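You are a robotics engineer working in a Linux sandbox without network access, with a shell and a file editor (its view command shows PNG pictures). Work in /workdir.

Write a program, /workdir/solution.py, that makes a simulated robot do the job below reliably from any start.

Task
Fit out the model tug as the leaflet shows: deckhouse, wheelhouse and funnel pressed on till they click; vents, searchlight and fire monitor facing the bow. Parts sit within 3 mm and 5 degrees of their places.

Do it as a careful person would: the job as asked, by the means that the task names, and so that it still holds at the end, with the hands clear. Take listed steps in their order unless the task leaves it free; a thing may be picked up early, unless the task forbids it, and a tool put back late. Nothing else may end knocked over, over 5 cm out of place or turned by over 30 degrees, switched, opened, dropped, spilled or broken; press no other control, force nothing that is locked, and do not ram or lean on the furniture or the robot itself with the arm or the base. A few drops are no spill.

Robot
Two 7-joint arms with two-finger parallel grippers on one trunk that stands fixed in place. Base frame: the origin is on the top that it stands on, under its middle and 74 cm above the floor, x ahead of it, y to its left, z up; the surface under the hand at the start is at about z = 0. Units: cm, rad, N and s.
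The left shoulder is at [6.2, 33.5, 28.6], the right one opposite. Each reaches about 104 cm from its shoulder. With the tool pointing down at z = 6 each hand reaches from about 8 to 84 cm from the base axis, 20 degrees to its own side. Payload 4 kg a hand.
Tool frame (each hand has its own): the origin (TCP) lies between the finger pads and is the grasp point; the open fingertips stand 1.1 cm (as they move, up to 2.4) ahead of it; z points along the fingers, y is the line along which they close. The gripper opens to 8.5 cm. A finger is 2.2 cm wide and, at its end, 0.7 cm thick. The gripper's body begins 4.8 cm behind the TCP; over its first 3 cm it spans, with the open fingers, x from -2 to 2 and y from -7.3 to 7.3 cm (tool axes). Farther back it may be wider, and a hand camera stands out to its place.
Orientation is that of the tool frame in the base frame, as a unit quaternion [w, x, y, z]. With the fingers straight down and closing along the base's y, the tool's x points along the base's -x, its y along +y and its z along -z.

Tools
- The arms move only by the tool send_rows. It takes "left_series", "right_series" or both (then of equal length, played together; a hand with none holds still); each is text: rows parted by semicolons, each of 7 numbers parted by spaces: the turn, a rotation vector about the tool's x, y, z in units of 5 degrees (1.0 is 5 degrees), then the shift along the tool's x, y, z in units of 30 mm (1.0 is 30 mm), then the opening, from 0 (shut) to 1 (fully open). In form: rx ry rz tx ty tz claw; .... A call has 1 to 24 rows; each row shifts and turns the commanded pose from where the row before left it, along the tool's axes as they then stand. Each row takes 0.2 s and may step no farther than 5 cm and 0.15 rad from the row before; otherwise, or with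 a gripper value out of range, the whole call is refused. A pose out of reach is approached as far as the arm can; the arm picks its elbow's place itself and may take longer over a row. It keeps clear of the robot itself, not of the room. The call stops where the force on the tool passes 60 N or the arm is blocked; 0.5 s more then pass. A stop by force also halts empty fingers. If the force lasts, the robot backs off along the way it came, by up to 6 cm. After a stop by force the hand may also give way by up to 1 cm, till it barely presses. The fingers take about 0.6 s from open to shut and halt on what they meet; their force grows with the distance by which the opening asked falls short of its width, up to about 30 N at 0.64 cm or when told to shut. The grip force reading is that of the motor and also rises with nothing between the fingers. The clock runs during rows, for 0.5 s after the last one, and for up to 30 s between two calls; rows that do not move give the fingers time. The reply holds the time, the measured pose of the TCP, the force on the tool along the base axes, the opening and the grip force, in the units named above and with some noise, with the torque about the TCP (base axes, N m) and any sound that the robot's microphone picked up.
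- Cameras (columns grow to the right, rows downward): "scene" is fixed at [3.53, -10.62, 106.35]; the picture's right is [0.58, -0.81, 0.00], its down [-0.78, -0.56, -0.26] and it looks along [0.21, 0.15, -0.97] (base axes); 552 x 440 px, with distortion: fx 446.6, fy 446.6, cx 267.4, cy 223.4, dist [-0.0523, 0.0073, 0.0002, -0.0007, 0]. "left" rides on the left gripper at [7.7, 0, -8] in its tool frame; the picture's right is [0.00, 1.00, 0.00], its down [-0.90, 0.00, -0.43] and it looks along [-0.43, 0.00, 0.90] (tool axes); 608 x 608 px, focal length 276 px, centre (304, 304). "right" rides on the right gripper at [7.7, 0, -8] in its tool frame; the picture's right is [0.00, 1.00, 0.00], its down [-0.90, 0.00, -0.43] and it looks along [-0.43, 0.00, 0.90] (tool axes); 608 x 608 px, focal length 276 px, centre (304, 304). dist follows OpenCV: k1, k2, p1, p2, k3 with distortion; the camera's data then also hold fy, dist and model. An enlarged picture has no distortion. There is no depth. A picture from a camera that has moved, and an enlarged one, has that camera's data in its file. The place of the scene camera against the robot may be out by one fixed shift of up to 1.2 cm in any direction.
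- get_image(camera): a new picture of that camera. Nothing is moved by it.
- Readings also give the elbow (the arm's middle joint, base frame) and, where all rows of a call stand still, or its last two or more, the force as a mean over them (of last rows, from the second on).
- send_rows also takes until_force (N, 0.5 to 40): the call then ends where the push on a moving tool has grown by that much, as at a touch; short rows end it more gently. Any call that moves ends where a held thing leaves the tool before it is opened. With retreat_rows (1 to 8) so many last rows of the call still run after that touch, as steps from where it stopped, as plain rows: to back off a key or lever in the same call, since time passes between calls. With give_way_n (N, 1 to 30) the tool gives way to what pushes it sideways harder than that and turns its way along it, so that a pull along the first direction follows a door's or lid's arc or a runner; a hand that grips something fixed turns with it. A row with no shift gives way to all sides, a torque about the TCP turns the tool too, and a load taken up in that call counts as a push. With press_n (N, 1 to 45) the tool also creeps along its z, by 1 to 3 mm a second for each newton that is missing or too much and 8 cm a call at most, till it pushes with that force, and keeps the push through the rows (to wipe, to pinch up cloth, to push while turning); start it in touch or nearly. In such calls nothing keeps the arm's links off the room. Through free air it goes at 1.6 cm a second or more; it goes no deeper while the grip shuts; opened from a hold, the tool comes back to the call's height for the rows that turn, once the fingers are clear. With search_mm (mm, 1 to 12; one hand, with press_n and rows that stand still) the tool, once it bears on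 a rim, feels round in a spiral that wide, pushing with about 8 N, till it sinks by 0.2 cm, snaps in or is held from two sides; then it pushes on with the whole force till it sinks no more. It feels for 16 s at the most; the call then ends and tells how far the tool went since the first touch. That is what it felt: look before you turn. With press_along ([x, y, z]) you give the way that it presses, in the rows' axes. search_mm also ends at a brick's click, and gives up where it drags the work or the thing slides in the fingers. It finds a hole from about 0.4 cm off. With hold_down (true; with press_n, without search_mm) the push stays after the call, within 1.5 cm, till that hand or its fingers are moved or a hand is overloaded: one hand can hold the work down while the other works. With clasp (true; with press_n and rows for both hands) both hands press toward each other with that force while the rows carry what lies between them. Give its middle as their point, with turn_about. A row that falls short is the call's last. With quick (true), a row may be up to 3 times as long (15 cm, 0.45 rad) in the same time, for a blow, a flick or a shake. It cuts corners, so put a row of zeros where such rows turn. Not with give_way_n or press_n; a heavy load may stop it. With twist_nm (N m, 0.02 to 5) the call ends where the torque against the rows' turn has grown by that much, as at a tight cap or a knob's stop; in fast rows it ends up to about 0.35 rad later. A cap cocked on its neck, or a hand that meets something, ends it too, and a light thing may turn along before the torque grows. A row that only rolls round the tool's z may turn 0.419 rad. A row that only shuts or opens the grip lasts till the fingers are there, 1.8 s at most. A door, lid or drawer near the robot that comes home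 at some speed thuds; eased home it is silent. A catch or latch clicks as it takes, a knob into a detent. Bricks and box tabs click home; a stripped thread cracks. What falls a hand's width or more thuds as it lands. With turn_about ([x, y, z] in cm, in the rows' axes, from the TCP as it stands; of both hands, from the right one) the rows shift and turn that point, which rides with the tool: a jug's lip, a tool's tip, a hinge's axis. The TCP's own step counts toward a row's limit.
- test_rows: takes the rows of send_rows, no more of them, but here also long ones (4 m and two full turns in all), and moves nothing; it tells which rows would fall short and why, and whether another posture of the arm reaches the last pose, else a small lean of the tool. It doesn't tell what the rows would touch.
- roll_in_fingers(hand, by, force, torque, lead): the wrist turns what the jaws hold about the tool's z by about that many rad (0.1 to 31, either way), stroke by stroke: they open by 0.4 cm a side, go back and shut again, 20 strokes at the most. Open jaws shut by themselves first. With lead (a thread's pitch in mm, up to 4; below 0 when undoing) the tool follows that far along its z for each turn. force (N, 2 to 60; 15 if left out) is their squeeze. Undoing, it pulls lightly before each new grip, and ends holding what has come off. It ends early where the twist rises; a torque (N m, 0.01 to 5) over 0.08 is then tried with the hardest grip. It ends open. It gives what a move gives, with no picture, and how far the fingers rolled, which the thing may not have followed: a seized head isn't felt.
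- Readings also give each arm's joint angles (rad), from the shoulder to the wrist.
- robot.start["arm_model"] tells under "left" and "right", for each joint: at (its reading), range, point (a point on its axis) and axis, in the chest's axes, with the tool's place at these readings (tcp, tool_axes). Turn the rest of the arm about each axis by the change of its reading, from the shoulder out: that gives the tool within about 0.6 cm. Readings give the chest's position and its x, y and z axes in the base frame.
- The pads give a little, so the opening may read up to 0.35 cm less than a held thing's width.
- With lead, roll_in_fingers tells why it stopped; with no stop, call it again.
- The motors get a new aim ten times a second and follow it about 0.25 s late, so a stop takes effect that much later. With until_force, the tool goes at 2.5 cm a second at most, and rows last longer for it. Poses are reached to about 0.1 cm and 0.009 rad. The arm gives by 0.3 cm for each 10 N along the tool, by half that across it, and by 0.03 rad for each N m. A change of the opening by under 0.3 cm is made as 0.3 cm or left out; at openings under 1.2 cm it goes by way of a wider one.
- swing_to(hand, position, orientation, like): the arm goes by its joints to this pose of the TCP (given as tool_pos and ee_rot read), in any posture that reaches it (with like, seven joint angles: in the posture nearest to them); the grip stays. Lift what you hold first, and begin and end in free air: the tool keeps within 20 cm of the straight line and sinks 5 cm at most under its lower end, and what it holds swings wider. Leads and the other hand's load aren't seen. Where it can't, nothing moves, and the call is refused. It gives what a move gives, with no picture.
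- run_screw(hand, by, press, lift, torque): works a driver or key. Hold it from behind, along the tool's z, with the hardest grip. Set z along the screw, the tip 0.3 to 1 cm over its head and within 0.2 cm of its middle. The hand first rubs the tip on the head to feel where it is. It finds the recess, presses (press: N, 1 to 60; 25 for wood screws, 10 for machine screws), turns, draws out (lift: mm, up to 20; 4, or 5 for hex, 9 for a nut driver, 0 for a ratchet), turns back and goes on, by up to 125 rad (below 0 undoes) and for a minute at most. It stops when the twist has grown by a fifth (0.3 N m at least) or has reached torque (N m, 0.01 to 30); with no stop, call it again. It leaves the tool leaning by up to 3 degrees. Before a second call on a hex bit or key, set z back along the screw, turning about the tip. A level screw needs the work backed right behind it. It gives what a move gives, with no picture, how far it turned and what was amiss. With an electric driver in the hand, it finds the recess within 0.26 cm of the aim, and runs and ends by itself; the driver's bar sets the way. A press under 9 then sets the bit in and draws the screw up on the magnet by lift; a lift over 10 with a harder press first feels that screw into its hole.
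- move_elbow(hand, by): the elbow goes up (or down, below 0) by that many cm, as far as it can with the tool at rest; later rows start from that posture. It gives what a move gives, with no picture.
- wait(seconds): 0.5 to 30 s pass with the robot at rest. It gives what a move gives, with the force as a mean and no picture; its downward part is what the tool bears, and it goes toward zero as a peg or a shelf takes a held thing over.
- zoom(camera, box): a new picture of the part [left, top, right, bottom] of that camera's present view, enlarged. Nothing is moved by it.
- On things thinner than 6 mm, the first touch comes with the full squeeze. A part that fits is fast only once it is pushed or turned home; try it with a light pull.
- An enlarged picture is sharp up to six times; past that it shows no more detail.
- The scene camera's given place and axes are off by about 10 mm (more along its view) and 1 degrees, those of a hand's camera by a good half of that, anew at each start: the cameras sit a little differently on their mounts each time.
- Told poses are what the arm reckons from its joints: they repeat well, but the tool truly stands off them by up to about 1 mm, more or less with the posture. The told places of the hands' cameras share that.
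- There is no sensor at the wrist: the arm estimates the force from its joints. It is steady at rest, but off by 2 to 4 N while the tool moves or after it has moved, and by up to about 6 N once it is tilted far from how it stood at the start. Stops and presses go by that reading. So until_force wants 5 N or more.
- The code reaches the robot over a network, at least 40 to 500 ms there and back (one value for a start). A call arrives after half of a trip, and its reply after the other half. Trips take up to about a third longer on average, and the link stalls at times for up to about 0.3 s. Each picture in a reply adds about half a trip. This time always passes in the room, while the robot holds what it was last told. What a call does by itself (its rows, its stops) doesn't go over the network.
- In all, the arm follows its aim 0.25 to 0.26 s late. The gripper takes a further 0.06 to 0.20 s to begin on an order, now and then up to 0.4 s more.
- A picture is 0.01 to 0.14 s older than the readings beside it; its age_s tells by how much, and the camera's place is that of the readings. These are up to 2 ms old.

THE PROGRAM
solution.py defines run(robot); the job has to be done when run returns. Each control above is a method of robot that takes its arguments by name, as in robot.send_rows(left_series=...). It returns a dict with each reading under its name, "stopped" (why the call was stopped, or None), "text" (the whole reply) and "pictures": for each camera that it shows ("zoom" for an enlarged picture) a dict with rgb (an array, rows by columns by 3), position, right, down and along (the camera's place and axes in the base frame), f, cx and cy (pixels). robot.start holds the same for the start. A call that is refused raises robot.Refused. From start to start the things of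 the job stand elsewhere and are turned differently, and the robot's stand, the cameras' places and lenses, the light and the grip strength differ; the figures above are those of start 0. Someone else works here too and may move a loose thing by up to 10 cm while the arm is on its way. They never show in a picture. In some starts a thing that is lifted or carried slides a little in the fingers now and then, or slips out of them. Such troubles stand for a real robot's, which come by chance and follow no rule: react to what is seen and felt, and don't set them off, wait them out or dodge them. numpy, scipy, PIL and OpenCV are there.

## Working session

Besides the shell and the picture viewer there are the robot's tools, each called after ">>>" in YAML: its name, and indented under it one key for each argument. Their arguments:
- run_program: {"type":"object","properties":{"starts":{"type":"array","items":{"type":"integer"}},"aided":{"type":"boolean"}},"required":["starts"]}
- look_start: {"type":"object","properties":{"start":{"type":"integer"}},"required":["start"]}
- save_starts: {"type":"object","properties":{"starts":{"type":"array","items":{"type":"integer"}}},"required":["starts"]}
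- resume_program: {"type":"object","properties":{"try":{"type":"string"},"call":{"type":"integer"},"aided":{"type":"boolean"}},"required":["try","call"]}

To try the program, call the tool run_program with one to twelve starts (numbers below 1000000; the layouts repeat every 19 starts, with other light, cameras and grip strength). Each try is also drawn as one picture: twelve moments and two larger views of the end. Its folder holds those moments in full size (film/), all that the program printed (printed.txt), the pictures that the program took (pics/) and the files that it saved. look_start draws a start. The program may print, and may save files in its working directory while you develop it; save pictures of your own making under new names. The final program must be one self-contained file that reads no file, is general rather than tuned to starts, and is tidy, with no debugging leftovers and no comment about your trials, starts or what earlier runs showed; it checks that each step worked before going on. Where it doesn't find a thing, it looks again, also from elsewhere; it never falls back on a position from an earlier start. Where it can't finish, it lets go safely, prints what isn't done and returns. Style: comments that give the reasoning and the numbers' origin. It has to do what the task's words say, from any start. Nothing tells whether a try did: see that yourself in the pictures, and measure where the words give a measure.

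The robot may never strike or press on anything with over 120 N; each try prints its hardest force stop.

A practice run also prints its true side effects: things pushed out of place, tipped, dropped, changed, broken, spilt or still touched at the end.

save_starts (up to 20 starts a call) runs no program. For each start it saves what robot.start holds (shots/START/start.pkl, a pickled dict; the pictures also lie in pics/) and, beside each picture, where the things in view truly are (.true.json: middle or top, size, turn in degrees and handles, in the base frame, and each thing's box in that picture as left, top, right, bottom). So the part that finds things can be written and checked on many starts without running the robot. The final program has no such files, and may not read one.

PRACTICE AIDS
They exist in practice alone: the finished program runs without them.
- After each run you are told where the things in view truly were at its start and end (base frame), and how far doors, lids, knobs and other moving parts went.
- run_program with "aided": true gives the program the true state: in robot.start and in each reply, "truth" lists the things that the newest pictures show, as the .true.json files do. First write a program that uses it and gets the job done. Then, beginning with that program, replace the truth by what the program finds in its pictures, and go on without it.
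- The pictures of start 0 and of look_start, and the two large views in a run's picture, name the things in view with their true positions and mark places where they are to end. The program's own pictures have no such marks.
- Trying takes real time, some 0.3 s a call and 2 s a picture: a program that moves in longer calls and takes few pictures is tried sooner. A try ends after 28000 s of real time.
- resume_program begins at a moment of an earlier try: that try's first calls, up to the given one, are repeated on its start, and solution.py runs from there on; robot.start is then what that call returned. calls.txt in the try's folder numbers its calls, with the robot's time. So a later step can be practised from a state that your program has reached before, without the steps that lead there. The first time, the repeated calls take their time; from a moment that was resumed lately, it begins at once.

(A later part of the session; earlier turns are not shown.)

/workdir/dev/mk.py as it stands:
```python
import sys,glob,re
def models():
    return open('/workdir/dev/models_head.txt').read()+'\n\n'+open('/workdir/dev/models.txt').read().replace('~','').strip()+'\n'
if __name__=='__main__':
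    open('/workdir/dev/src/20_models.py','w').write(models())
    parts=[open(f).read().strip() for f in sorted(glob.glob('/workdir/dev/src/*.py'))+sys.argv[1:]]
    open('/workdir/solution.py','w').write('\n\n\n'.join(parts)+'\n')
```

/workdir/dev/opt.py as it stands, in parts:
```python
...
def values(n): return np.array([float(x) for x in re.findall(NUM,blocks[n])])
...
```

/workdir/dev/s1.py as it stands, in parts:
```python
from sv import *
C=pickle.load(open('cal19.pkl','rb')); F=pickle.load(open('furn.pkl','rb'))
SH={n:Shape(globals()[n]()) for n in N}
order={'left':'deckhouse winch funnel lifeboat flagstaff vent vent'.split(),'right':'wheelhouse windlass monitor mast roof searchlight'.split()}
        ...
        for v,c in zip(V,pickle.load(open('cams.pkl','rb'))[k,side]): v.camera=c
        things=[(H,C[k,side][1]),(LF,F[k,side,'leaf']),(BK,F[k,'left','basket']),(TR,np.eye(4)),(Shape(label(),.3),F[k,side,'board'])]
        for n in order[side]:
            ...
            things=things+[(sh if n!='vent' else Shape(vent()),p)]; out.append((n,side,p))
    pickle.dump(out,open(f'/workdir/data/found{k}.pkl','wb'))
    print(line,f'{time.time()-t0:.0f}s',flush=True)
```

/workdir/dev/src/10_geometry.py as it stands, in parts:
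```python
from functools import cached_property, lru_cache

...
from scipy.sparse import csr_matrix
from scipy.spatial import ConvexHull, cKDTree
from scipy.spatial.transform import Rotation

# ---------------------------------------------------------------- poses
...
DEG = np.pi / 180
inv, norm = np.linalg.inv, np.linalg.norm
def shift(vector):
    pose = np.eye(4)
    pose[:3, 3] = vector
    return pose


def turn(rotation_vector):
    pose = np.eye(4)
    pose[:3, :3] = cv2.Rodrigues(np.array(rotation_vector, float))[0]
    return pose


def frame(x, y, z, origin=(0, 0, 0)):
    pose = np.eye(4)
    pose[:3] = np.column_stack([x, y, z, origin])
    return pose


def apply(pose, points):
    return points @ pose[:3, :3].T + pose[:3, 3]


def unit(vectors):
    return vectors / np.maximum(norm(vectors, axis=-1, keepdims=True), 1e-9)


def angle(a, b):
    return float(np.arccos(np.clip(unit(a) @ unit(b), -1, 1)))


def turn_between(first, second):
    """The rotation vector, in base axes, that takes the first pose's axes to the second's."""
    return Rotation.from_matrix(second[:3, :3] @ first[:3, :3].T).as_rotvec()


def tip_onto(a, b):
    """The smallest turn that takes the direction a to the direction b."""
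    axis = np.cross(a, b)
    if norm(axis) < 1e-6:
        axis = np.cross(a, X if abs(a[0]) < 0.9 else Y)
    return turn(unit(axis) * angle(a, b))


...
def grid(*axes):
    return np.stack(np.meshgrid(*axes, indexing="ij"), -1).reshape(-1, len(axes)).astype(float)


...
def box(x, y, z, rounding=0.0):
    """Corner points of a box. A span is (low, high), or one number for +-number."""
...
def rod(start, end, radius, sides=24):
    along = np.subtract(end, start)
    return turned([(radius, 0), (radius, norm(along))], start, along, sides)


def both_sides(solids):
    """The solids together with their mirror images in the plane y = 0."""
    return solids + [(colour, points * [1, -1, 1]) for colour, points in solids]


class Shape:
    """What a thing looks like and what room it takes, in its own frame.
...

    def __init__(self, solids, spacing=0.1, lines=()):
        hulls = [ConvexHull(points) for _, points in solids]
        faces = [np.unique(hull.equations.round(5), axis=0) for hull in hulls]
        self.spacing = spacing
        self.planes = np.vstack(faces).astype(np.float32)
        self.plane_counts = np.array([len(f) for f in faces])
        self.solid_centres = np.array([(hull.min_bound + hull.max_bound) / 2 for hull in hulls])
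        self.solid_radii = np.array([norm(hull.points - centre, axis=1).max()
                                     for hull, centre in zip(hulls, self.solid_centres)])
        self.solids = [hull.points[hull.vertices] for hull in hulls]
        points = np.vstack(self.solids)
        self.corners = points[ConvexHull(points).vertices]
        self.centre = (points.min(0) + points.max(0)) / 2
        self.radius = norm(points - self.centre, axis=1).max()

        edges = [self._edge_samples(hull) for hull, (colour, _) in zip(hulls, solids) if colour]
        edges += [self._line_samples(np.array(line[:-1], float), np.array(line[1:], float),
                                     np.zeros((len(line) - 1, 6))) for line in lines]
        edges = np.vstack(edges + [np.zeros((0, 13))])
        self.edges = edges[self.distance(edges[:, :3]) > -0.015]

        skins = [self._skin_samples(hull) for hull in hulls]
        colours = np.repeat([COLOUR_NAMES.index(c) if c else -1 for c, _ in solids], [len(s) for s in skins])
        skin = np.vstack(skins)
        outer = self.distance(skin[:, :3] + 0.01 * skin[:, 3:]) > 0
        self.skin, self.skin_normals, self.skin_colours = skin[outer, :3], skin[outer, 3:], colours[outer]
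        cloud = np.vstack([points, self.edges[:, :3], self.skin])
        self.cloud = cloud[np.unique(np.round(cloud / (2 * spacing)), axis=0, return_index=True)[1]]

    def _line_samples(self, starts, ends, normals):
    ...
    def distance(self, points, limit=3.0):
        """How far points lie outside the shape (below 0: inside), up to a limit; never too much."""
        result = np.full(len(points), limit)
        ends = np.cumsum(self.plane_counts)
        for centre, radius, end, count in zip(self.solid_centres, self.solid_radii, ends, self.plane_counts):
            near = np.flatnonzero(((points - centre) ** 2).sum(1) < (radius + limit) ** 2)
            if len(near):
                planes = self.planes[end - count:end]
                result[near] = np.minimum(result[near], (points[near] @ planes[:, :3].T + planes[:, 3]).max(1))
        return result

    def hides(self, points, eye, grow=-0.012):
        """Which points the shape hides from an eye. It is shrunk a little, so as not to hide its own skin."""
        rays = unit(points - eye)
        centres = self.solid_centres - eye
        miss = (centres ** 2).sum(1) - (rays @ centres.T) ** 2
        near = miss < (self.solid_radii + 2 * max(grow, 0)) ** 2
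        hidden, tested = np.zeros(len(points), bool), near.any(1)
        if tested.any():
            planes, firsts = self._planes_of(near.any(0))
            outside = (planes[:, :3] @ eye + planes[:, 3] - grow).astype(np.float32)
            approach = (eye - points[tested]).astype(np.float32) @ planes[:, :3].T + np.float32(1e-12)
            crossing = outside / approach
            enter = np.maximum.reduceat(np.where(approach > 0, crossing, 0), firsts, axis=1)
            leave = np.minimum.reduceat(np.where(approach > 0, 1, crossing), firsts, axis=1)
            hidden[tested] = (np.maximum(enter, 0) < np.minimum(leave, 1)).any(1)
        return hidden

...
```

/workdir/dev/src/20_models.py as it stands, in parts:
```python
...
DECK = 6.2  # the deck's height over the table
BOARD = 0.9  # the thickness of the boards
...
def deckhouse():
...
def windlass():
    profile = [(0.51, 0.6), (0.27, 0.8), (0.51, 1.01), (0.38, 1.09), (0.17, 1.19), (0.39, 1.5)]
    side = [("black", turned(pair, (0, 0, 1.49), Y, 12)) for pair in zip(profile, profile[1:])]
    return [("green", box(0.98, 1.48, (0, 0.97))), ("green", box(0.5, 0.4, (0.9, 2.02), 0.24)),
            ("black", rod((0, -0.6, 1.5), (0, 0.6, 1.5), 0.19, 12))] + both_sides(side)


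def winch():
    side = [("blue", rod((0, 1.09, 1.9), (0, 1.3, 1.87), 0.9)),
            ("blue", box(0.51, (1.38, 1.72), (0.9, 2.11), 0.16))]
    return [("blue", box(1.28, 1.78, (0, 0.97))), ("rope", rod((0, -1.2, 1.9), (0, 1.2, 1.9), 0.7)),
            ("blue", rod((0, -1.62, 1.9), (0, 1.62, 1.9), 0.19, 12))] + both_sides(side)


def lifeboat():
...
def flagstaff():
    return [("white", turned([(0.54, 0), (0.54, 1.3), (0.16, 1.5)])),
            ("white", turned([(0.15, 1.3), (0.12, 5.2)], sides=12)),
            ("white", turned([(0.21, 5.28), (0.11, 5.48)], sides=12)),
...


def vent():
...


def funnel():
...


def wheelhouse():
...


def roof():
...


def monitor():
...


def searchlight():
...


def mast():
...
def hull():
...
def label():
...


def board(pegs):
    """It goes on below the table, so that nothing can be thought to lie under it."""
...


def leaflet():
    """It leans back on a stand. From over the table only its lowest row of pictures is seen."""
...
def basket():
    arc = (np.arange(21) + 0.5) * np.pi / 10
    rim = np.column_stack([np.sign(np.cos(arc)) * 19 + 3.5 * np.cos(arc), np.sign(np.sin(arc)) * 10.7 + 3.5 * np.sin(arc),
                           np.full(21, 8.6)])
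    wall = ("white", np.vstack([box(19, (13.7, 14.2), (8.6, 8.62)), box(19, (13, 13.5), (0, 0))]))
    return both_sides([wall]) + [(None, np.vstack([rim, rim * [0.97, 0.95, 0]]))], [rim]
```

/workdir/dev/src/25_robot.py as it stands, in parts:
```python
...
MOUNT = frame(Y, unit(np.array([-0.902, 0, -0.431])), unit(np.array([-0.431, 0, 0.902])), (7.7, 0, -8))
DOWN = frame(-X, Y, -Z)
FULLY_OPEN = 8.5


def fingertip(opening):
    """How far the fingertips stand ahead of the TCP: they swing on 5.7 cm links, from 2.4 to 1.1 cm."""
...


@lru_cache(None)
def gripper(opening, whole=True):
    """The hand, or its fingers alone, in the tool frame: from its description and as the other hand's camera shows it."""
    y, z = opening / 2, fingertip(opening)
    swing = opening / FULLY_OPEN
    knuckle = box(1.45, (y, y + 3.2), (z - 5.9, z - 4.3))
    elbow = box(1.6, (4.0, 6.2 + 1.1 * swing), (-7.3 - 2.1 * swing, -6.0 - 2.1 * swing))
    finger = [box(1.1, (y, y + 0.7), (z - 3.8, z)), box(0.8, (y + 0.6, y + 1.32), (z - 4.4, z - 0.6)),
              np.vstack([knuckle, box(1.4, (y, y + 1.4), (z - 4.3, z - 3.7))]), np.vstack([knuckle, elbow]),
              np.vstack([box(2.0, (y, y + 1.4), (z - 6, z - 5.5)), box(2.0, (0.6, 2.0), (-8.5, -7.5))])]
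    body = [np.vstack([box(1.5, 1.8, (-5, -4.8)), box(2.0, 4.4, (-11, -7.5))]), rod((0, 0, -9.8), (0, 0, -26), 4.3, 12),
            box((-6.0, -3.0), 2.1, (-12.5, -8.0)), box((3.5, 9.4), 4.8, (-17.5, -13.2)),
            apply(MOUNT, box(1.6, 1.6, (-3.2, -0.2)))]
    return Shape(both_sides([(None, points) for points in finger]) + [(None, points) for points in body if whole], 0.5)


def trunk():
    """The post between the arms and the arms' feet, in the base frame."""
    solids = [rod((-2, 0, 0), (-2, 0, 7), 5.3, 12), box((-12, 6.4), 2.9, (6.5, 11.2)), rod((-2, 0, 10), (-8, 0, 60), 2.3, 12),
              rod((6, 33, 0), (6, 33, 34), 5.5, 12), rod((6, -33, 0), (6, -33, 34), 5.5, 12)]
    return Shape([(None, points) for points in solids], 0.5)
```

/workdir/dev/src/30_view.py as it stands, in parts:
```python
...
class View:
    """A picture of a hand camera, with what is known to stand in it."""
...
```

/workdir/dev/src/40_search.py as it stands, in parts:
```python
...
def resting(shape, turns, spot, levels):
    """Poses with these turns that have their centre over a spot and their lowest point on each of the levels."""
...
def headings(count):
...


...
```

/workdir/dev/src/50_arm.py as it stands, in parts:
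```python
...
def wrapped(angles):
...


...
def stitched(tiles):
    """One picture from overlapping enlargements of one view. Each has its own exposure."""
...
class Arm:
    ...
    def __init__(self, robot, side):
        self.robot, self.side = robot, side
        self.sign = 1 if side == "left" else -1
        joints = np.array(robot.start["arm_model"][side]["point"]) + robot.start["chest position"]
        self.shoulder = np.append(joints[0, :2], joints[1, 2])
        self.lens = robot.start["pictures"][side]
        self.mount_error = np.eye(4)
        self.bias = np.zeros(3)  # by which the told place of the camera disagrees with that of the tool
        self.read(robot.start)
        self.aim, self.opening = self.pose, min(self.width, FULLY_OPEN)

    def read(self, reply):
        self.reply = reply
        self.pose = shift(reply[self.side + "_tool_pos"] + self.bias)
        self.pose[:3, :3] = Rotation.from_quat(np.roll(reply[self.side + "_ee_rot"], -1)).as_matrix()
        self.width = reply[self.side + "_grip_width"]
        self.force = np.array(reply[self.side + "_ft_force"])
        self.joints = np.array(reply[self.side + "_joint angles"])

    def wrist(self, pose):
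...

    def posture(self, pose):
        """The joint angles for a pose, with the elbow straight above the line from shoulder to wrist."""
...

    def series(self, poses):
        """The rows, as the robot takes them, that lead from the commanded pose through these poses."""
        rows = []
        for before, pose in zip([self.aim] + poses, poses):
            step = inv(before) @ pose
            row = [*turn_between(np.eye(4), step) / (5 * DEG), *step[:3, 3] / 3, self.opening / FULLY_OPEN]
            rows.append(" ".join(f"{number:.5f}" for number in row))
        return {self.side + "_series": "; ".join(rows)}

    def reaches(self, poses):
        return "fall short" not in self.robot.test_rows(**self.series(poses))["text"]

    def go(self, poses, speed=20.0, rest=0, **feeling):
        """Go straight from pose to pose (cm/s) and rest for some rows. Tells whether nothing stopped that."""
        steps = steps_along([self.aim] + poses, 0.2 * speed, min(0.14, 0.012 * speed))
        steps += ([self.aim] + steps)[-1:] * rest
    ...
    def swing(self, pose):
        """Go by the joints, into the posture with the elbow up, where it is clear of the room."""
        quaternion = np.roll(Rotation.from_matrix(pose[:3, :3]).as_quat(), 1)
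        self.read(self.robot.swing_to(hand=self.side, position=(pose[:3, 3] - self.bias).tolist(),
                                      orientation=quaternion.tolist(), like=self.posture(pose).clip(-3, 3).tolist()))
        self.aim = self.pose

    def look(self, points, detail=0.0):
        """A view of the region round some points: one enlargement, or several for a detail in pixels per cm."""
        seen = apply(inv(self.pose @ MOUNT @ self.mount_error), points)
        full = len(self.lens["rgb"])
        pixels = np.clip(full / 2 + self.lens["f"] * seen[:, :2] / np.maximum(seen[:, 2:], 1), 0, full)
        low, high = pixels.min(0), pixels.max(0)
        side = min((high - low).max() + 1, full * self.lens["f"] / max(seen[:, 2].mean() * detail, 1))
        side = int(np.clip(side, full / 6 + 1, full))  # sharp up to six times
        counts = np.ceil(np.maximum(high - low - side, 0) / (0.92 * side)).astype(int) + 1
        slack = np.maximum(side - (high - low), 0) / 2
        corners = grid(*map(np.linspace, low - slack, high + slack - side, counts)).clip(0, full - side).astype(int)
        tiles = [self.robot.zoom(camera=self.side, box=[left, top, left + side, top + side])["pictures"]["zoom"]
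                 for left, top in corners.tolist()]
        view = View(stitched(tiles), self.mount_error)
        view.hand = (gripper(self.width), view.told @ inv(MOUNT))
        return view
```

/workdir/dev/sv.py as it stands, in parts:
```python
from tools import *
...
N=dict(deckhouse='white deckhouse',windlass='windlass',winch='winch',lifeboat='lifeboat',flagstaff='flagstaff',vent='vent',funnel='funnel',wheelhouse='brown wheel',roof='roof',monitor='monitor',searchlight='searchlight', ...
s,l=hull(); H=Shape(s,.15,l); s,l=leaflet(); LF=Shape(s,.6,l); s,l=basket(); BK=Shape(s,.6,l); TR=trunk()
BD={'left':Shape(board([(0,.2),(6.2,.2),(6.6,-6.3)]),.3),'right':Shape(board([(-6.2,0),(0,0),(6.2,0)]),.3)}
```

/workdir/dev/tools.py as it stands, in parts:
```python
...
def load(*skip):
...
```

```bash
cd /workdir/dev; python3 - <<'E'
s=open('src/10_geometry.py').read()
s=s.replace("""        self.centre = (points.min(0) + points.max(0)) / 2
""","""        self.centre, self.half_size = (points.max(0) + points.min(0)) / 2, (points.max(0) - points.min(0)) / 2
""")
s=s.replace("""        self.cloud = cloud[np.unique(np.round(cloud / (2 * spacing)), axis=0, return_index=True)[1]]
""","""        self.cloud = np.vstack([self.corners, cloud[np.unique(np.round(cloud / (2 * spacing)), axis=0, return_index=True)[1]]])
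""")
a=s.index('        ends = np.cumsum(self.plane_counts)'); b=s.index('    def hides')
s=s[:a]+'''        tested = np.flatnonzero((np.abs(points - self.centre) < self.half_size + limit).all(1))
        near = cdist(self.solid_centres, points[tested]) < self.solid_radii[:, None] + limit
        ends = np.cumsum(self.plane_counts)
        for solid in np.flatnonzero(near.any(1)):
            planes, chosen = self.planes[ends[solid] - self.plane_counts[solid]:ends[solid]], tested[near[solid]]
            result[chosen] = np.minimum(result[chosen], (points[chosen] @ planes[:, :3].T + planes[:, 3]).max(1))
        return result

'''+s[b:]
s=s.replace("from scipy.spatial import ConvexHull, cKDTree\n","from scipy.spatial import ConvexHull\nfrom scipy.spatial.distance import cdist\n")
s=s.replace("from functools import","import heapq\nfrom collections import namedtuple\nfrom functools import")
s=s.replace("def __init__(self, solids, spacing=0.1, lines=()):","def __init__(self, solids, lines=(), spacing=0.1):")
open('src/10_geometry.py','w').write(s)
s=open('src/25_robot.py').read()
s=s.replace("if whole], 0.5)","if whole],\n                 spacing=0.5)").replace("in solids], 0.5)","in solids], spacing=0.5)")
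open('src/25_robot.py','w').write(s)
s=open('sv.py').read()
s=s.replace("Shape(s,.15,l)","Shape(s,l,.15)").replace("Shape(s,.6,l)","Shape(s,l,.6)").replace(",.3)",",spacing=.3)")
open('sv.py','w').write(s)
s=open('s1.py').read().replace("label(),.3","label(),spacing=.3"); open('s1.py','w').write(s)

s=open('src/50_arm.py').read()
s=s.replace('''        self.bias = np.zeros(3)  # by which the told place of the camera disagrees with that of the tool
''','''        self.biases = []  # by which the told places of the camera disagreed with those of the tool
        # The camera's colour cast is that of the light, nearly grey pixels: mostly the table.
        pixels = np.asarray(self.lens["rgb"], np.float32)[::4, ::4].reshape(-1, 3) + 1
        pixels = pixels[pixels.mean(1) >= np.median(pixels.mean(1))]
        pixels /= pixels.mean(1, keepdims=True)
        self.white = np.median(pixels[np.ptp(pixels, axis=1) <= max(0.22, np.ptp(pixels, axis=1).min())], axis=0)
''')
s=s.replace('''shift(reply[self.side + "_tool_pos"] + self.bias)''','''shift(reply[self.side + "_tool_pos"])''')
s=s.replace("position=(pose[:3, 3] - self.bias).tolist()","position=pose[:3, 3].tolist()")
s=s.replace('''        view = View(stitched(tiles), self.mount_error)
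        view.hand = (gripper(self.width), view.told @ inv(MOUNT))
        return view''','''        picture = stitched(tiles)
        self.biases.append(picture["position"] - (self.pose @ MOUNT)[:3, 3])
        picture.update(rgb=picture["rgb"] / self.white, position=picture["position"] - np.median(self.biases, axis=0))
        view = View(picture, np.clip(self.width, 0, FULLY_OPEN))
        view.camera = view.told @ self.mount_error
        return view''')
s=s.replace('''        return "fall short" not in self.robot.test_rows(**self.series(poses))["text"]
''','''        try:
            return "fall short" not in self.robot.test_rows(**self.series(poses))["text"]
        except self.robot.Refused:
            return False
''')
s=s.replace('''    def series(self, poses):''','''    def has_room(self, pose):
        """Whether the elbow can bend to this pose, and the wrist stays off the walls and the shelf."""
        x, y, z = self.wrist(pose) + self.shoulder
        return 25 < norm(self.wrist(pose)) < 71 and x < BACK_WALL - 6 and y > RIGHT_WALL + 6 and (z < 58 or x < 35.5)

    def strain(self, pose):
        """A cost for a pose: the last joint near the end of its range, or the wrist bent through straight."""
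        twist, bend, roll = self.posture(pose)[4:]
        return 0.05 * abs(roll) + 3 * max(abs(wrapped(roll)) - 2.6, 0) + 0.3 * twist ** 2 + min(max(0.1 - bend, 0) * 4, 1)

    def series(self, poses):''')
open('src/50_arm.py','w').write(s)
s=open('src/25_robot.py').read()
s=s.replace('''FULLY_OPEN = 8.5
''','''FULLY_OPEN = 8.5
BACK_WALL, RIGHT_WALL = 67, -59  # x and y that the hands keep within: the room's walls lie just beyond
''')
open('src/25_robot.py','w').write(s)
E
cat > src/55_kit.py <<'E'
# ---------------------------------------------------------------- what is where

class Thing:
    def __init__(self, name, shape, pose=None):
        self.name, self.shape, self.pose = name, shape, pose

    @property
    def centre(self):
        return apply(self.pose, self.shape.centre)


class Part(Thing):
    """A part of the kit.

    seat is its place in the hull's frame, and ways tells how many turns about the vertical look
    alike there. Each hold names the axis along which the fingers close, the height at which they
    pinch, how far their tips should reach past that, and a cost.
    """

    def __init__(self, name, solids, seat, ways, holds, clicks=False, rolls=False):
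        super().__init__(name, Shape(solids))
        self.seats = [shift(seat) @ turn(Z * 2 * np.pi * way / ways) for way in range(ways)]
        self.holds, self.clicks, self.rolls = holds, clicks, rolls
        self.aboard = None  # its pose in the hull's frame, once it is fitted


def kit():
    """The parts in the leaflet's order. The seats are those of the pegs that its arrows point at."""
    upper, top = DECK + 2.4, DECK + 5.8
    vent_holds = [(X, 2.4, 1.0, 0), (Y, 2.4, 1.0, 0.8)]
    around = [apply(turn(Z * step * np.pi / 6), X) for step in range(6)]
    return [Part("deckhouse", deckhouse(), (0.4, 0, DECK), 1, [(Y, 1.9, 1.1, 0)], clicks=True),
            Part("windlass", windlass(), (10.1, 0, DECK), 2, [(X, 0.7, 0.5, 0), (Y, 0.7, 0.5, 0.3)]),
            Part("winch", winch(), (-7.9, 0, DECK), 2, [(Y, 0.7, 0.5, 0), (X, 0.7, 0.5, 0.3)]),
            Part("lifeboat", lifeboat(), (-11.3, 0, DECK), 2, [(X, 1.6, 0.7, 0), (Y, 1.6, 0.7, 2)]),
            Part("flagstaff", flagstaff(), (-13.9, 0, DECK), 1, [(Y, 1.15, 0.7, 0)], rolls=True),
            Part("port vent", vent(), (-4.5, 1.4, upper), 1, vent_holds, rolls=True),
            Part("starboard vent", vent(), (-4.5, -1.4, upper), 1, vent_holds, rolls=True),
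            Part("funnel", funnel(), (-1.6, 0, upper), 12, [(axis, 3.4, 1.4, 0) for axis in around], clicks=True, rolls=True),
            Part("wheelhouse", wheelhouse(), (4.3, 0, upper), 1, [(Y, 1.8, 1.1, 0), (X, 1.8, 0.8, 0.2)], clicks=True),
            Part("roof", roof(), (4.3, 0, upper + 2.4), 1, [(Y, 0.65, 0.45, 0), (X, 0.65, 0.45, 0.2)]),
            Part("fire monitor", monitor(), (4.6, 1.2, top), 1, [(Y, 0.75, 0.5, 0)], rolls=True),
            Part("searchlight", searchlight(), (4.6, -1.2, top), 1, [(X, 1.8, 0.8, 0), (Y, 1.8, 0.8, 0.8)], rolls=True),
            Part("mast", mast(), (1.3, 0, upper), 2, [(X, 5.9, 0.9, 0), (Y, 1.4, 0.7, 1)], rolls=True)]


def gap(shape, pose, things, limit=1.0):
    """How far, up to a limit, a shape stays from the table and from some things."""
    least = min(limit, apply(pose, shape.corners)[:, 2].min())
    for thing in things:
        if least > 0 and norm(thing.centre - apply(pose, shape.centre)) < shape.radius + thing.shape.radius + limit:
            relative = inv(thing.pose) @ pose
            least = min(thing.shape.distance(apply(relative, shape.cloud), least).min(),
                        shape.distance(apply(inv(relative), thing.shape.cloud), least).min())
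    return least


class Bench:
    """All that stands on the table, as far as it has been found."""
    CORNER, SIZE = np.array([-20, -80]), (110, 170)  # of the maps of the table, in cells of 1 cm

    def __init__(self):
        self.hull = Thing("hull", Shape(*hull(), spacing=0.15))
        self.boards = {"left": Thing("left board", Shape(board([(0, 0.2), (6.2, 0.2), (6.6, -6.3)]), spacing=0.25)),
                       "right": Thing("right board", Shape(board([(-6.2, 0), (0, 0), (6.2, 0)]), spacing=0.25))}
        self.label = Shape(label(), spacing=0.5)
        self.leaflet = Thing("leaflet", Shape(*leaflet(), spacing=0.5))
        self.basket = Thing("basket", Shape(*basket(), spacing=0.5))
        self.trunk = Thing("trunk", trunk(), np.eye(4))
        self.parts = kit()

    def things(self, *apart_from):
        everything = [*self.boards.values(), *self.parts, self.hull, self.leaflet, self.basket, self.trunk]
        return [thing for thing in everything if thing.pose is not None and thing not in apart_from]

    def fitted(self):
        return [part for part in self.parts if part.aboard is not None]

    def move_ship(self, pose):
        self.hull.pose = pose
        for part in self.fitted():
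            part.pose = pose @ part.aboard

    def stage(self, views, *apart_from):
        """Tell views what is known to stand in them. Of the boards, only the labels can be taken for a part."""
        boards = self.boards.values()
        for view in views:
            view.stage([(self.label if thing in boards else thing.shape, thing.pose) for thing in self.things(*apart_from)])

    def cells(self, points):
        return tuple(np.clip(np.round(points[:, :2] - self.CORNER).astype(int), 0, np.array(self.SIZE) - 1).T)

    def heights(self, *apart_from):
        heights = np.zeros(self.SIZE, np.float32)
        for thing in self.things(*apart_from):
            points = apply(thing.pose, thing.shape.cloud)
            np.maximum.at(heights, self.cells(points), points[:, 2])
        return heights

    def skyline(self, *apart_from):
        """The heights that a travelling hand stays above: 2 cm from everything, and within the walls."""
        heights = cv2.dilate(self.heights(*apart_from), np.ones((5, 5), np.uint8)) + 2
        heights[BACK_WALL - self.CORNER[0]:] = heights[:, :RIGHT_WALL - self.CORNER[1]] = 99
        return heights

    def free_spots(self, arm, part):
        """A few level places within easy reach, as far from other things as may be."""
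        heights = self.heights(part)
        room = cv2.distanceTransform((heights < BOARD + 0.8).astype(np.uint8), cv2.DIST_L2, 5).ravel()
        footprint = np.ones((2 * int(min(part.shape.radius, 3) + 1) + 1,) * 2, np.uint8)
        level = (cv2.dilate(heights, footprint) - cv2.erode(heights, footprint) < 0.15).ravel()
        places = np.column_stack([grid(*map(range, self.SIZE)) + self.CORNER, heights.ravel()])
        merit = np.minimum(room, 9) - 0.25 * norm(places - (34, 24 * arm.sign, 0), axis=1)
        merit[~level | (room < part.shape.radius + 1) | (norm((places - arm.shoulder)[:, :2], axis=1) < 25)] = -99
        spots = []
        while len(spots) < 5 and merit.max() > -3:
            spots.append(places[merit.argmax()])
            merit[norm(places - spots[-1], axis=1) < 6] = -99
        return spots
E
cat > src/60_plan.py <<'E'
# ---------------------------------------------------------------- choosing a grip and a way

Grip = namedtuple("Grip", "cost tool width")  # tool: the tool's pose in the part's frame
Move = namedtuple("Move", "arm part grip spare target final")  # spare: how much wider than the part the fingers come
LET_GO = 0.6  # how much wider than a part the fingers open to leave it


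def lean(tool):
    return float(np.arccos(np.clip(-tool[2, 2], -1, 1)))


def heading(tool):
    """Where the camera's side of the hand points, once the hand is set upright."""
    x = (tip_onto(tool[:3, 2], -Z) @ tool)[:3, 0]
    return np.arctan2(x[1], x[0])


def upright_tool(position, way):
    return shift(position) @ turn(Z * (way + np.pi)) @ DOWN


def backed(tool, distance):
    return tool @ shift(-distance * Z)


def standoff(part, grip):
    """How far the tool has to back off until its fingertips are clear of the part."""
    return fingertip(grip.width) - apply(inv(grip.tool), part.shape.corners)[:, 2].min() + 1.0


def routes(arm, start, end, skyline, points):
    """Ways from pose to pose that keep some points of the tool frame above the skyline.

    They go round the arm's foot. The first turns the hand the way that its last joint allows, the second the other way.
    """
    (r0, a0), (r1, a1) = ((np.hypot(x, y), np.arctan2(y, x)) for x, y, _ in (pose[:3, 3] - arm.shoulder for pose in (start, end)))
    first = heading(start)
    spin = wrapped(heading(end) - a1) - wrapped(first - a0) + a1 - a0
    for spin in (spin, spin - np.copysign(2 * np.pi, spin)):
        count = int(max(norm(end[:3, 3] - start[:3, 3]) / 3, abs(spin) / 0.25, angle(start[:3, 2], end[:3, 2]) / 0.1)) + 2
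        poses = []
        for share in np.linspace(0, 1, count):
            radius, around = r0 + share * (r1 - r0), a0 + share * (a1 - a0)
            blend = start + share * (end - start)
            position = (*(arm.shoulder[:2] + radius * np.array([np.cos(around), np.sin(around)])), blend[2, 3])
            poses.append(shift(position) @ tip_onto(-Z, unit(blend[:3, 2])) @ upright_tool(0, first + share * spin))
        clouds = [apply(pose, points) for pose in poses]
        lifts = np.array([max((skyline[Bench.cells(cloud)] - cloud[:, 2]).max(), 0) for cloud in clouds])
        # It is up one step early, and climbs by no more than 3 cm a step.
        apart = np.abs(np.subtract.outer(np.arange(count), np.arange(count)))
        lifts = (lifts - 3 * np.maximum(apart - 1, 0)).max(1)
        poses = [shift(lift * Z) @ pose for lift, pose in zip(lifts, poses)]
        if lifts.max() < 30 and all(arm.has_room(pose) for pose in poses[1:]):
            yield poses + [end]


def thinned(route):
    """At most nine poses of a route, with its first and last stretch: for asking the robot about it."""
    return [route[i] for i in np.unique(np.linspace(0, len(route) - 2, 8).round().astype(int))] + route[-1:]


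def grips(part):
    """The grips by which a part can be taken as it lies without the hand's touching the table."""
    holds = list(part.holds)
    up = part.pose[2, :3]
    if part.rolls and abs(up[2]) < 0.9:  # it may lie on any side, and the fingers have to close level
        across = unit(np.cross(Z, up))
        holds += [(across, height, reach, cost + 1 - abs(across @ axis)) for axis, height, reach, cost in holds[:2]]
    found = []
    for axis, height, reach, cost in holds:
        for closing in (axis, -axis):
            for pitch in DEG * np.arange(-176, 177, 8):
                pinch = frame(np.cross(closing, -Z), closing, -Z, height * Z) @ turn(Y * pitch)
                leaning = lean(part.pose @ pinch)
                if leaning > 58 * DEG:
                    continue
                x, y, z = apply(inv(pinch), part.shape.cloud).T
                for depth, aside in grid(np.linspace(reach, 0.3, 2 + int(reach / 0.6)), (0, -0.4, 0.4, -0.8, 0.8)):
                    held = y[(abs(x - aside) < 1.1) & (z < depth) & (z > depth - 3.8)]  # what lies between the pads
                    width = np.ptp(held)
                    tool = pinch @ shift((aside, held.min() + width / 2, depth - fingertip(width)))
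                    if apply(part.pose @ tool, gripper(round(width, 1)).corners)[:, 2].min() > 0.08:
                        found.append(Grip(cost + 0.5 * abs(pitch) + leaning ** 2 + 1 - depth / reach + abs(aside), tool, width))
    return sorted(found, key=lambda grip: grip.cost)


def tightness(part, grip, pose, spare, others):
    """A cost for how near the hand comes to other things as it takes or leaves a part there; None if too near."""
    tool, hand = pose @ grip.tool, gripper(round(grip.width + spare, 1))
    least = 0.6
    for shape, back in ((gripper(round(grip.width, 1)), 0), (hand, 0), (hand, 1), (hand, 2.2), (hand, standoff(part, grip))):
        least = gap(shape, backed(tool, back), others, least)
        if least < 0.06:
            return None
    # Behind the fingers the hand's shape is known less well.
    if gap(hand_body(), tool, others + [Thing(part.name, part.shape, pose)]) < 0.7:
        return None
    return 0.12 / least - 0.2


def pickups(bench, arm, part, count):
    """The best grips for which there is room round a part, each with its spare opening; one for each turn of the hand."""
    found, others = {}, bench.things(part)
    for grip in grips(part):
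        tool, key = part.pose @ grip.tool, grip.tool[:3, :3].tobytes()
        if len(found.get(key, [])) >= 4 or not (arm.has_room(tool) and arm.has_room(backed(tool, standoff(part, grip)))):
            continue
        for spare, extra in ((1.5, 0), (0.8, 0.4)):
            cost = tightness(part, grip, part.pose, spare, others)
            if cost is not None:
                found.setdefault(key, []).append((grip._replace(cost=grip.cost + cost + extra + arm.strain(tool)), spare))
                break
        if len(found) > count:
            break
    return sum(found.values(), [])


def load_points(part, grip):
    return np.vstack([gripper(round(grip.width, 1)).cloud, apply(inv(grip.tool), part.shape.cloud[::5])])


def can_do(bench, move):
    """Whether the arm gets to the part and from there to the target, by the robot's own judgement."""
    arm, part, grip = move.arm, move.part, move.grip
    take, leave = part.pose @ grip.tool, move.target @ grip.tool
    back = standoff(part, grip)
    for there in routes(arm, arm.aim, backed(take, back), bench.skyline(), gripper(FULLY_OPEN).cloud):
        if arm.reaches(thinned(there) + [take]):
            return any(arm.reaches(thinned(there) + [take] + thinned(onward) + [backed(leave, back)])
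                       for onward in routes(arm, take, leave, bench.skyline(part), load_points(part, grip)))
    return False


def best_move(bench, arm, part, takes, targets, most_lean, final=False, wanted=lambda target: True):
    """The cheapest way to bring a part, by one of the pickups, to one of the targets (cost, pose)."""
    options = []
    for grip, spare in takes:
        for cost, target in targets(grip):
            tool = target @ grip.tool
            if lean(tool) < most_lean and arm.has_room(tool):
                options.append((grip.cost + cost + 3 * lean(tool) ** 2, len(options), 0, Move(arm, part, grip, spare, target, final)))
    heapq.heapify(options)
    others, asked = bench.things(part), 0
    while options and asked < 25:
        cost, number, stage, move = heapq.heappop(options)
        if stage == 0:
            heapq.heappush(options, (cost + arm.strain(move.target @ move.grip.tool), number, 1, move))
        elif stage == 1:
            extra = tightness(part, move.grip, move.target, LET_GO, others)
            if extra is not None:
                heapq.heappush(options, (cost + extra, number, 2, move))
        elif wanted(move.target):
            if can_do(bench, move):
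                return move
            asked += 1
    return None


def set_downs(part, tip, spots):
    """Poses (cost, pose) of a part that is tipped from how it lies, at each spot and turned every way."""
    turns = headings(12) @ (tip @ part.pose)[:3, :3]
    return [(0.15 * rank, pose) for rank, spot in enumerate(spots) for pose in resting(part.shape, turns, spot, [spot[2]])]


def plan(bench, arm, part):
    """The next move for a part: to its seat; else to stand it up; else to where there is more room."""
    takes = pickups(bench, arm, part, 40)
    seats = [(0, bench.hull.pose @ seat) for seat in part.seats]
    move = best_move(bench, arm, part, takes, lambda grip: seats, (18 if part.clicks else 34) * DEG, final=True)
    if move:
        return move
    spots, tilt = bench.free_spots(arm, part), angle(part.pose[:3, 2], Z)
    righting = turn_between(np.eye(4), tip_onto(part.pose[:3, 2], Z))
    # A squat part drops onto its foot by itself from 20 degrees or so.
    shortfalls = [0] if part.rolls or tilt < 60 * DEG else [0, 10 * DEG, 20 * DEG, 28 * DEG]
    standing = [(cost + 8 * short, pose) for short in shortfalls
                for cost, pose in set_downs(part, turn(righting - short * unit(righting)), spots)]
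    move = best_move(bench, arm, part, takes, lambda grip: standing, 58 * DEG)
    if move:
        return move
    lying = set_downs(part, np.eye(4), spots)
    return best_move(bench, arm, part, takes, lambda grip: lying, 58 * DEG, wanted=lambda target: can_right(bench, arm, part, target))


def can_right(bench, arm, part, pose):
    """Whether a part that lay there could be taken by a hand that leans far over towards its top."""
    now, part.pose = part.pose, pose
    steep = [grip for grip in grips(part) if lean(grip.tool) < angle(pose[:3, 2], Z) - 45 * DEG]
    part.pose = now
    return any(arm.has_room(pose @ grip.tool) and arm.strain(pose @ grip.tool) < 0.8
               and tightness(part, grip, pose, 1.5, bench.things(part)) is not None for grip in steep[:30])
E
python3 - <<'E'
s=open('/workdir/dev/src/55_kit.py').read()
s=s.replace('''    def cells(self, points):
        return tuple(np.clip(np.round(points[:, :2] - self.CORNER).astype(int), 0, np.array(self.SIZE) - 1).T)''','''    @classmethod
    def cells(cls, points):
        return tuple(np.clip(np.round(points[:, :2] - cls.CORNER).astype(int), 0, np.array(cls.SIZE) - 1).T)''')
open('/workdir/dev/src/55_kit.py','w').write(s)
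s=open('/workdir/dev/src/25_robot.py').read()
a=s.index('@lru_cache(None)\ndef gripper'); b=s.index('def trunk')
s=s[:a]+'''@lru_cache(None)
def hand_body():
    """Palm, wrist and camera in the tool frame: from the description, and as the other hand's camera shows them."""
    solids = [np.vstack([box(1.5, 1.8, (-5, -4.8)), box(2.0, 4.4, (-11, -7.5))]), rod((0, 0, -9.8), (0, 0, -35), 4.3, 12),
              box((-6.0, -3.0), 2.1, (-12.5, -8.0)), box((3.5, 9.4), 4.8, (-17.5, -13.2)),
              apply(MOUNT, box(1.6, 1.6, (-3.2, -0.2)))]
    return Shape([(None, points) for points in solids], spacing=0.5)


@lru_cache(None)
def gripper(opening, whole=True):
    """The hand, or its fingers alone."""
    y, z = opening / 2, fingertip(opening)
    swing = opening / FULLY_OPEN
    knuckle = box(1.45, (y, y + 3.2), (z - 5.9, z - 4.3))
    elbow = box(1.6, (4.0, 6.2 + 1.1 * swing), (-7.3 - 2.1 * swing, -6.0 - 2.1 * swing))
    finger = [box(1.1, (y, y + 0.7), (z - 3.8, z)), box(0.8, (y + 0.6, y + 1.32), (z - 4.4, z - 0.6)),
              np.vstack([knuckle, box(1.4, (y, y + 1.4), (z - 4.3, z - 3.7))]), np.vstack([knuckle, elbow]),
              np.vstack([box(2.0, (y, y + 1.4), (z - 6, z - 5.5)), box(2.0, (0.6, 2.0), (-8.5, -7.5))])]
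    body = hand_body().solids if whole else []
    return Shape(both_sides([(None, points) for points in finger]) + [(None, points) for points in body], spacing=0.5)


'''+s[b:]
open('/workdir/dev/src/25_robot.py','w').write(s)
s=open('/workdir/dev/models.txt').read()
s=s.replace('''+ [(None, np.vstack([rim, rim * [0.97, 0.95, 0]]))], [rim]''','''+ [(None, np.vstack([rim, rim * [0.97, 0.95, 0], washing]))], [rim]''')
s=s.replace('''    wall = ("white", np.vstack([box(19''','''    washing = rim * [0.85, 0.7, 1.55]
    wall = ("white", np.vstack([box(19''')
open('/workdir/dev/models.txt','w').write(s)
E
cat > p1.py <<'E'
from sv import *
C=pickle.load(open('cal19.pkl','rb')); F=pickle.load(open('furn.pkl','rb'))
class R: start=pickle.load(open(glob.glob('/workdir/shots/*/start.pkl')[0],'rb'))
Arm.reaches=lambda s,p:True
arms={s:Arm(R,s) for s in ('left','right')}
b=Bench()
def setup(k):
    b.hull.pose=C[k,'left'][1]; b.leaflet.pose=F[k,'left','leaf']; b.basket.pose=F[k,'left','basket']
    for s in arms: b.boards[s].pose=F[k,s,'board']; arms[s].aim=upright_tool((31,25*arms[s].sign,22),0)
    f=pickle.load(open(f'/workdir/data/found{k}.pkl','rb'))
    for p in b.parts:
        i=[i for i,x in enumerate(f) if x[0] in p.name][0]; T=f.pop(i)[2]; p.aboard=None
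        c=apply(T,p.shape.centre); Rm=T[:3,:3]
        if angle(T[:3,2],Z)<6*DEG: Rm=(tip_onto(T[:3,2],Z)@T)[:3,:3]
        p.pose=resting(p.shape,Rm[None],c,[0 if apply(T,p.shape.corners)[:,2].min()<.45 else .9])[0]
if __name__=='__main__':
  for k in map(int,sys.argv[1:]):
    setup(k); line=f'{k}: '; t0=time.time()
    for p in b.parts:
        line+=f'{p.name[:5]}'
        for it in range(4):
            arm=arms['left' if p.centre[1]>0 else 'right']; t1=time.time()
            m=plan(b,arm,p); tl=angle(p.pose[:3,2],Z)/DEG
            if tl>5: line+=f'<{tl:.0f}>'
            if m is None: line+=' NONE!!'; break
            ax='xy'[int(abs(m.grip.tool[1,1])>.7)]
            line+=f'({ax}{lean(p.pose@m.grip.tool)/DEG:.0f},{lean(m.target@m.grip.tool)/DEG:.0f}'+('t' if m.spare<1 else '')+(f' {time.time()-t1:.0f}s' if time.time()-t1>8 else '')+')'
            p.pose=m.target
            if m.final: break
        p.aboard=p.seats[0]; b.move_ship(b.hull.pose); line+=' '
    print(line.replace('0,0)',')'),f'{time.time()-t0:.0f}s',flush=True)
E
python3 mk.py; export OMP_NUM_THREADS=1; timeout 500 python3 p1.py 16 0
```

```text
16: deckh<8>(y8,0) windl(x8,8) winch(y24,24) lifeb(x8,8) flags(y16,16) port (x) starb(x) funne(y) wheel(x) roof(y) fire  NONE!! searc(x) mast(x8,8)  33s
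0: deckh(y) windl<115> NONE!! winch<104>(y)<104>(y48,36)<20>(y2) lifeb<25>(x25,0) flags(y24,24) port (y24,24) starb(y24,24)(x) funne(y16,16) wheel(x8,8) roof(y) fire (y8,8) searc(x16,16) mast(x)  50s
```

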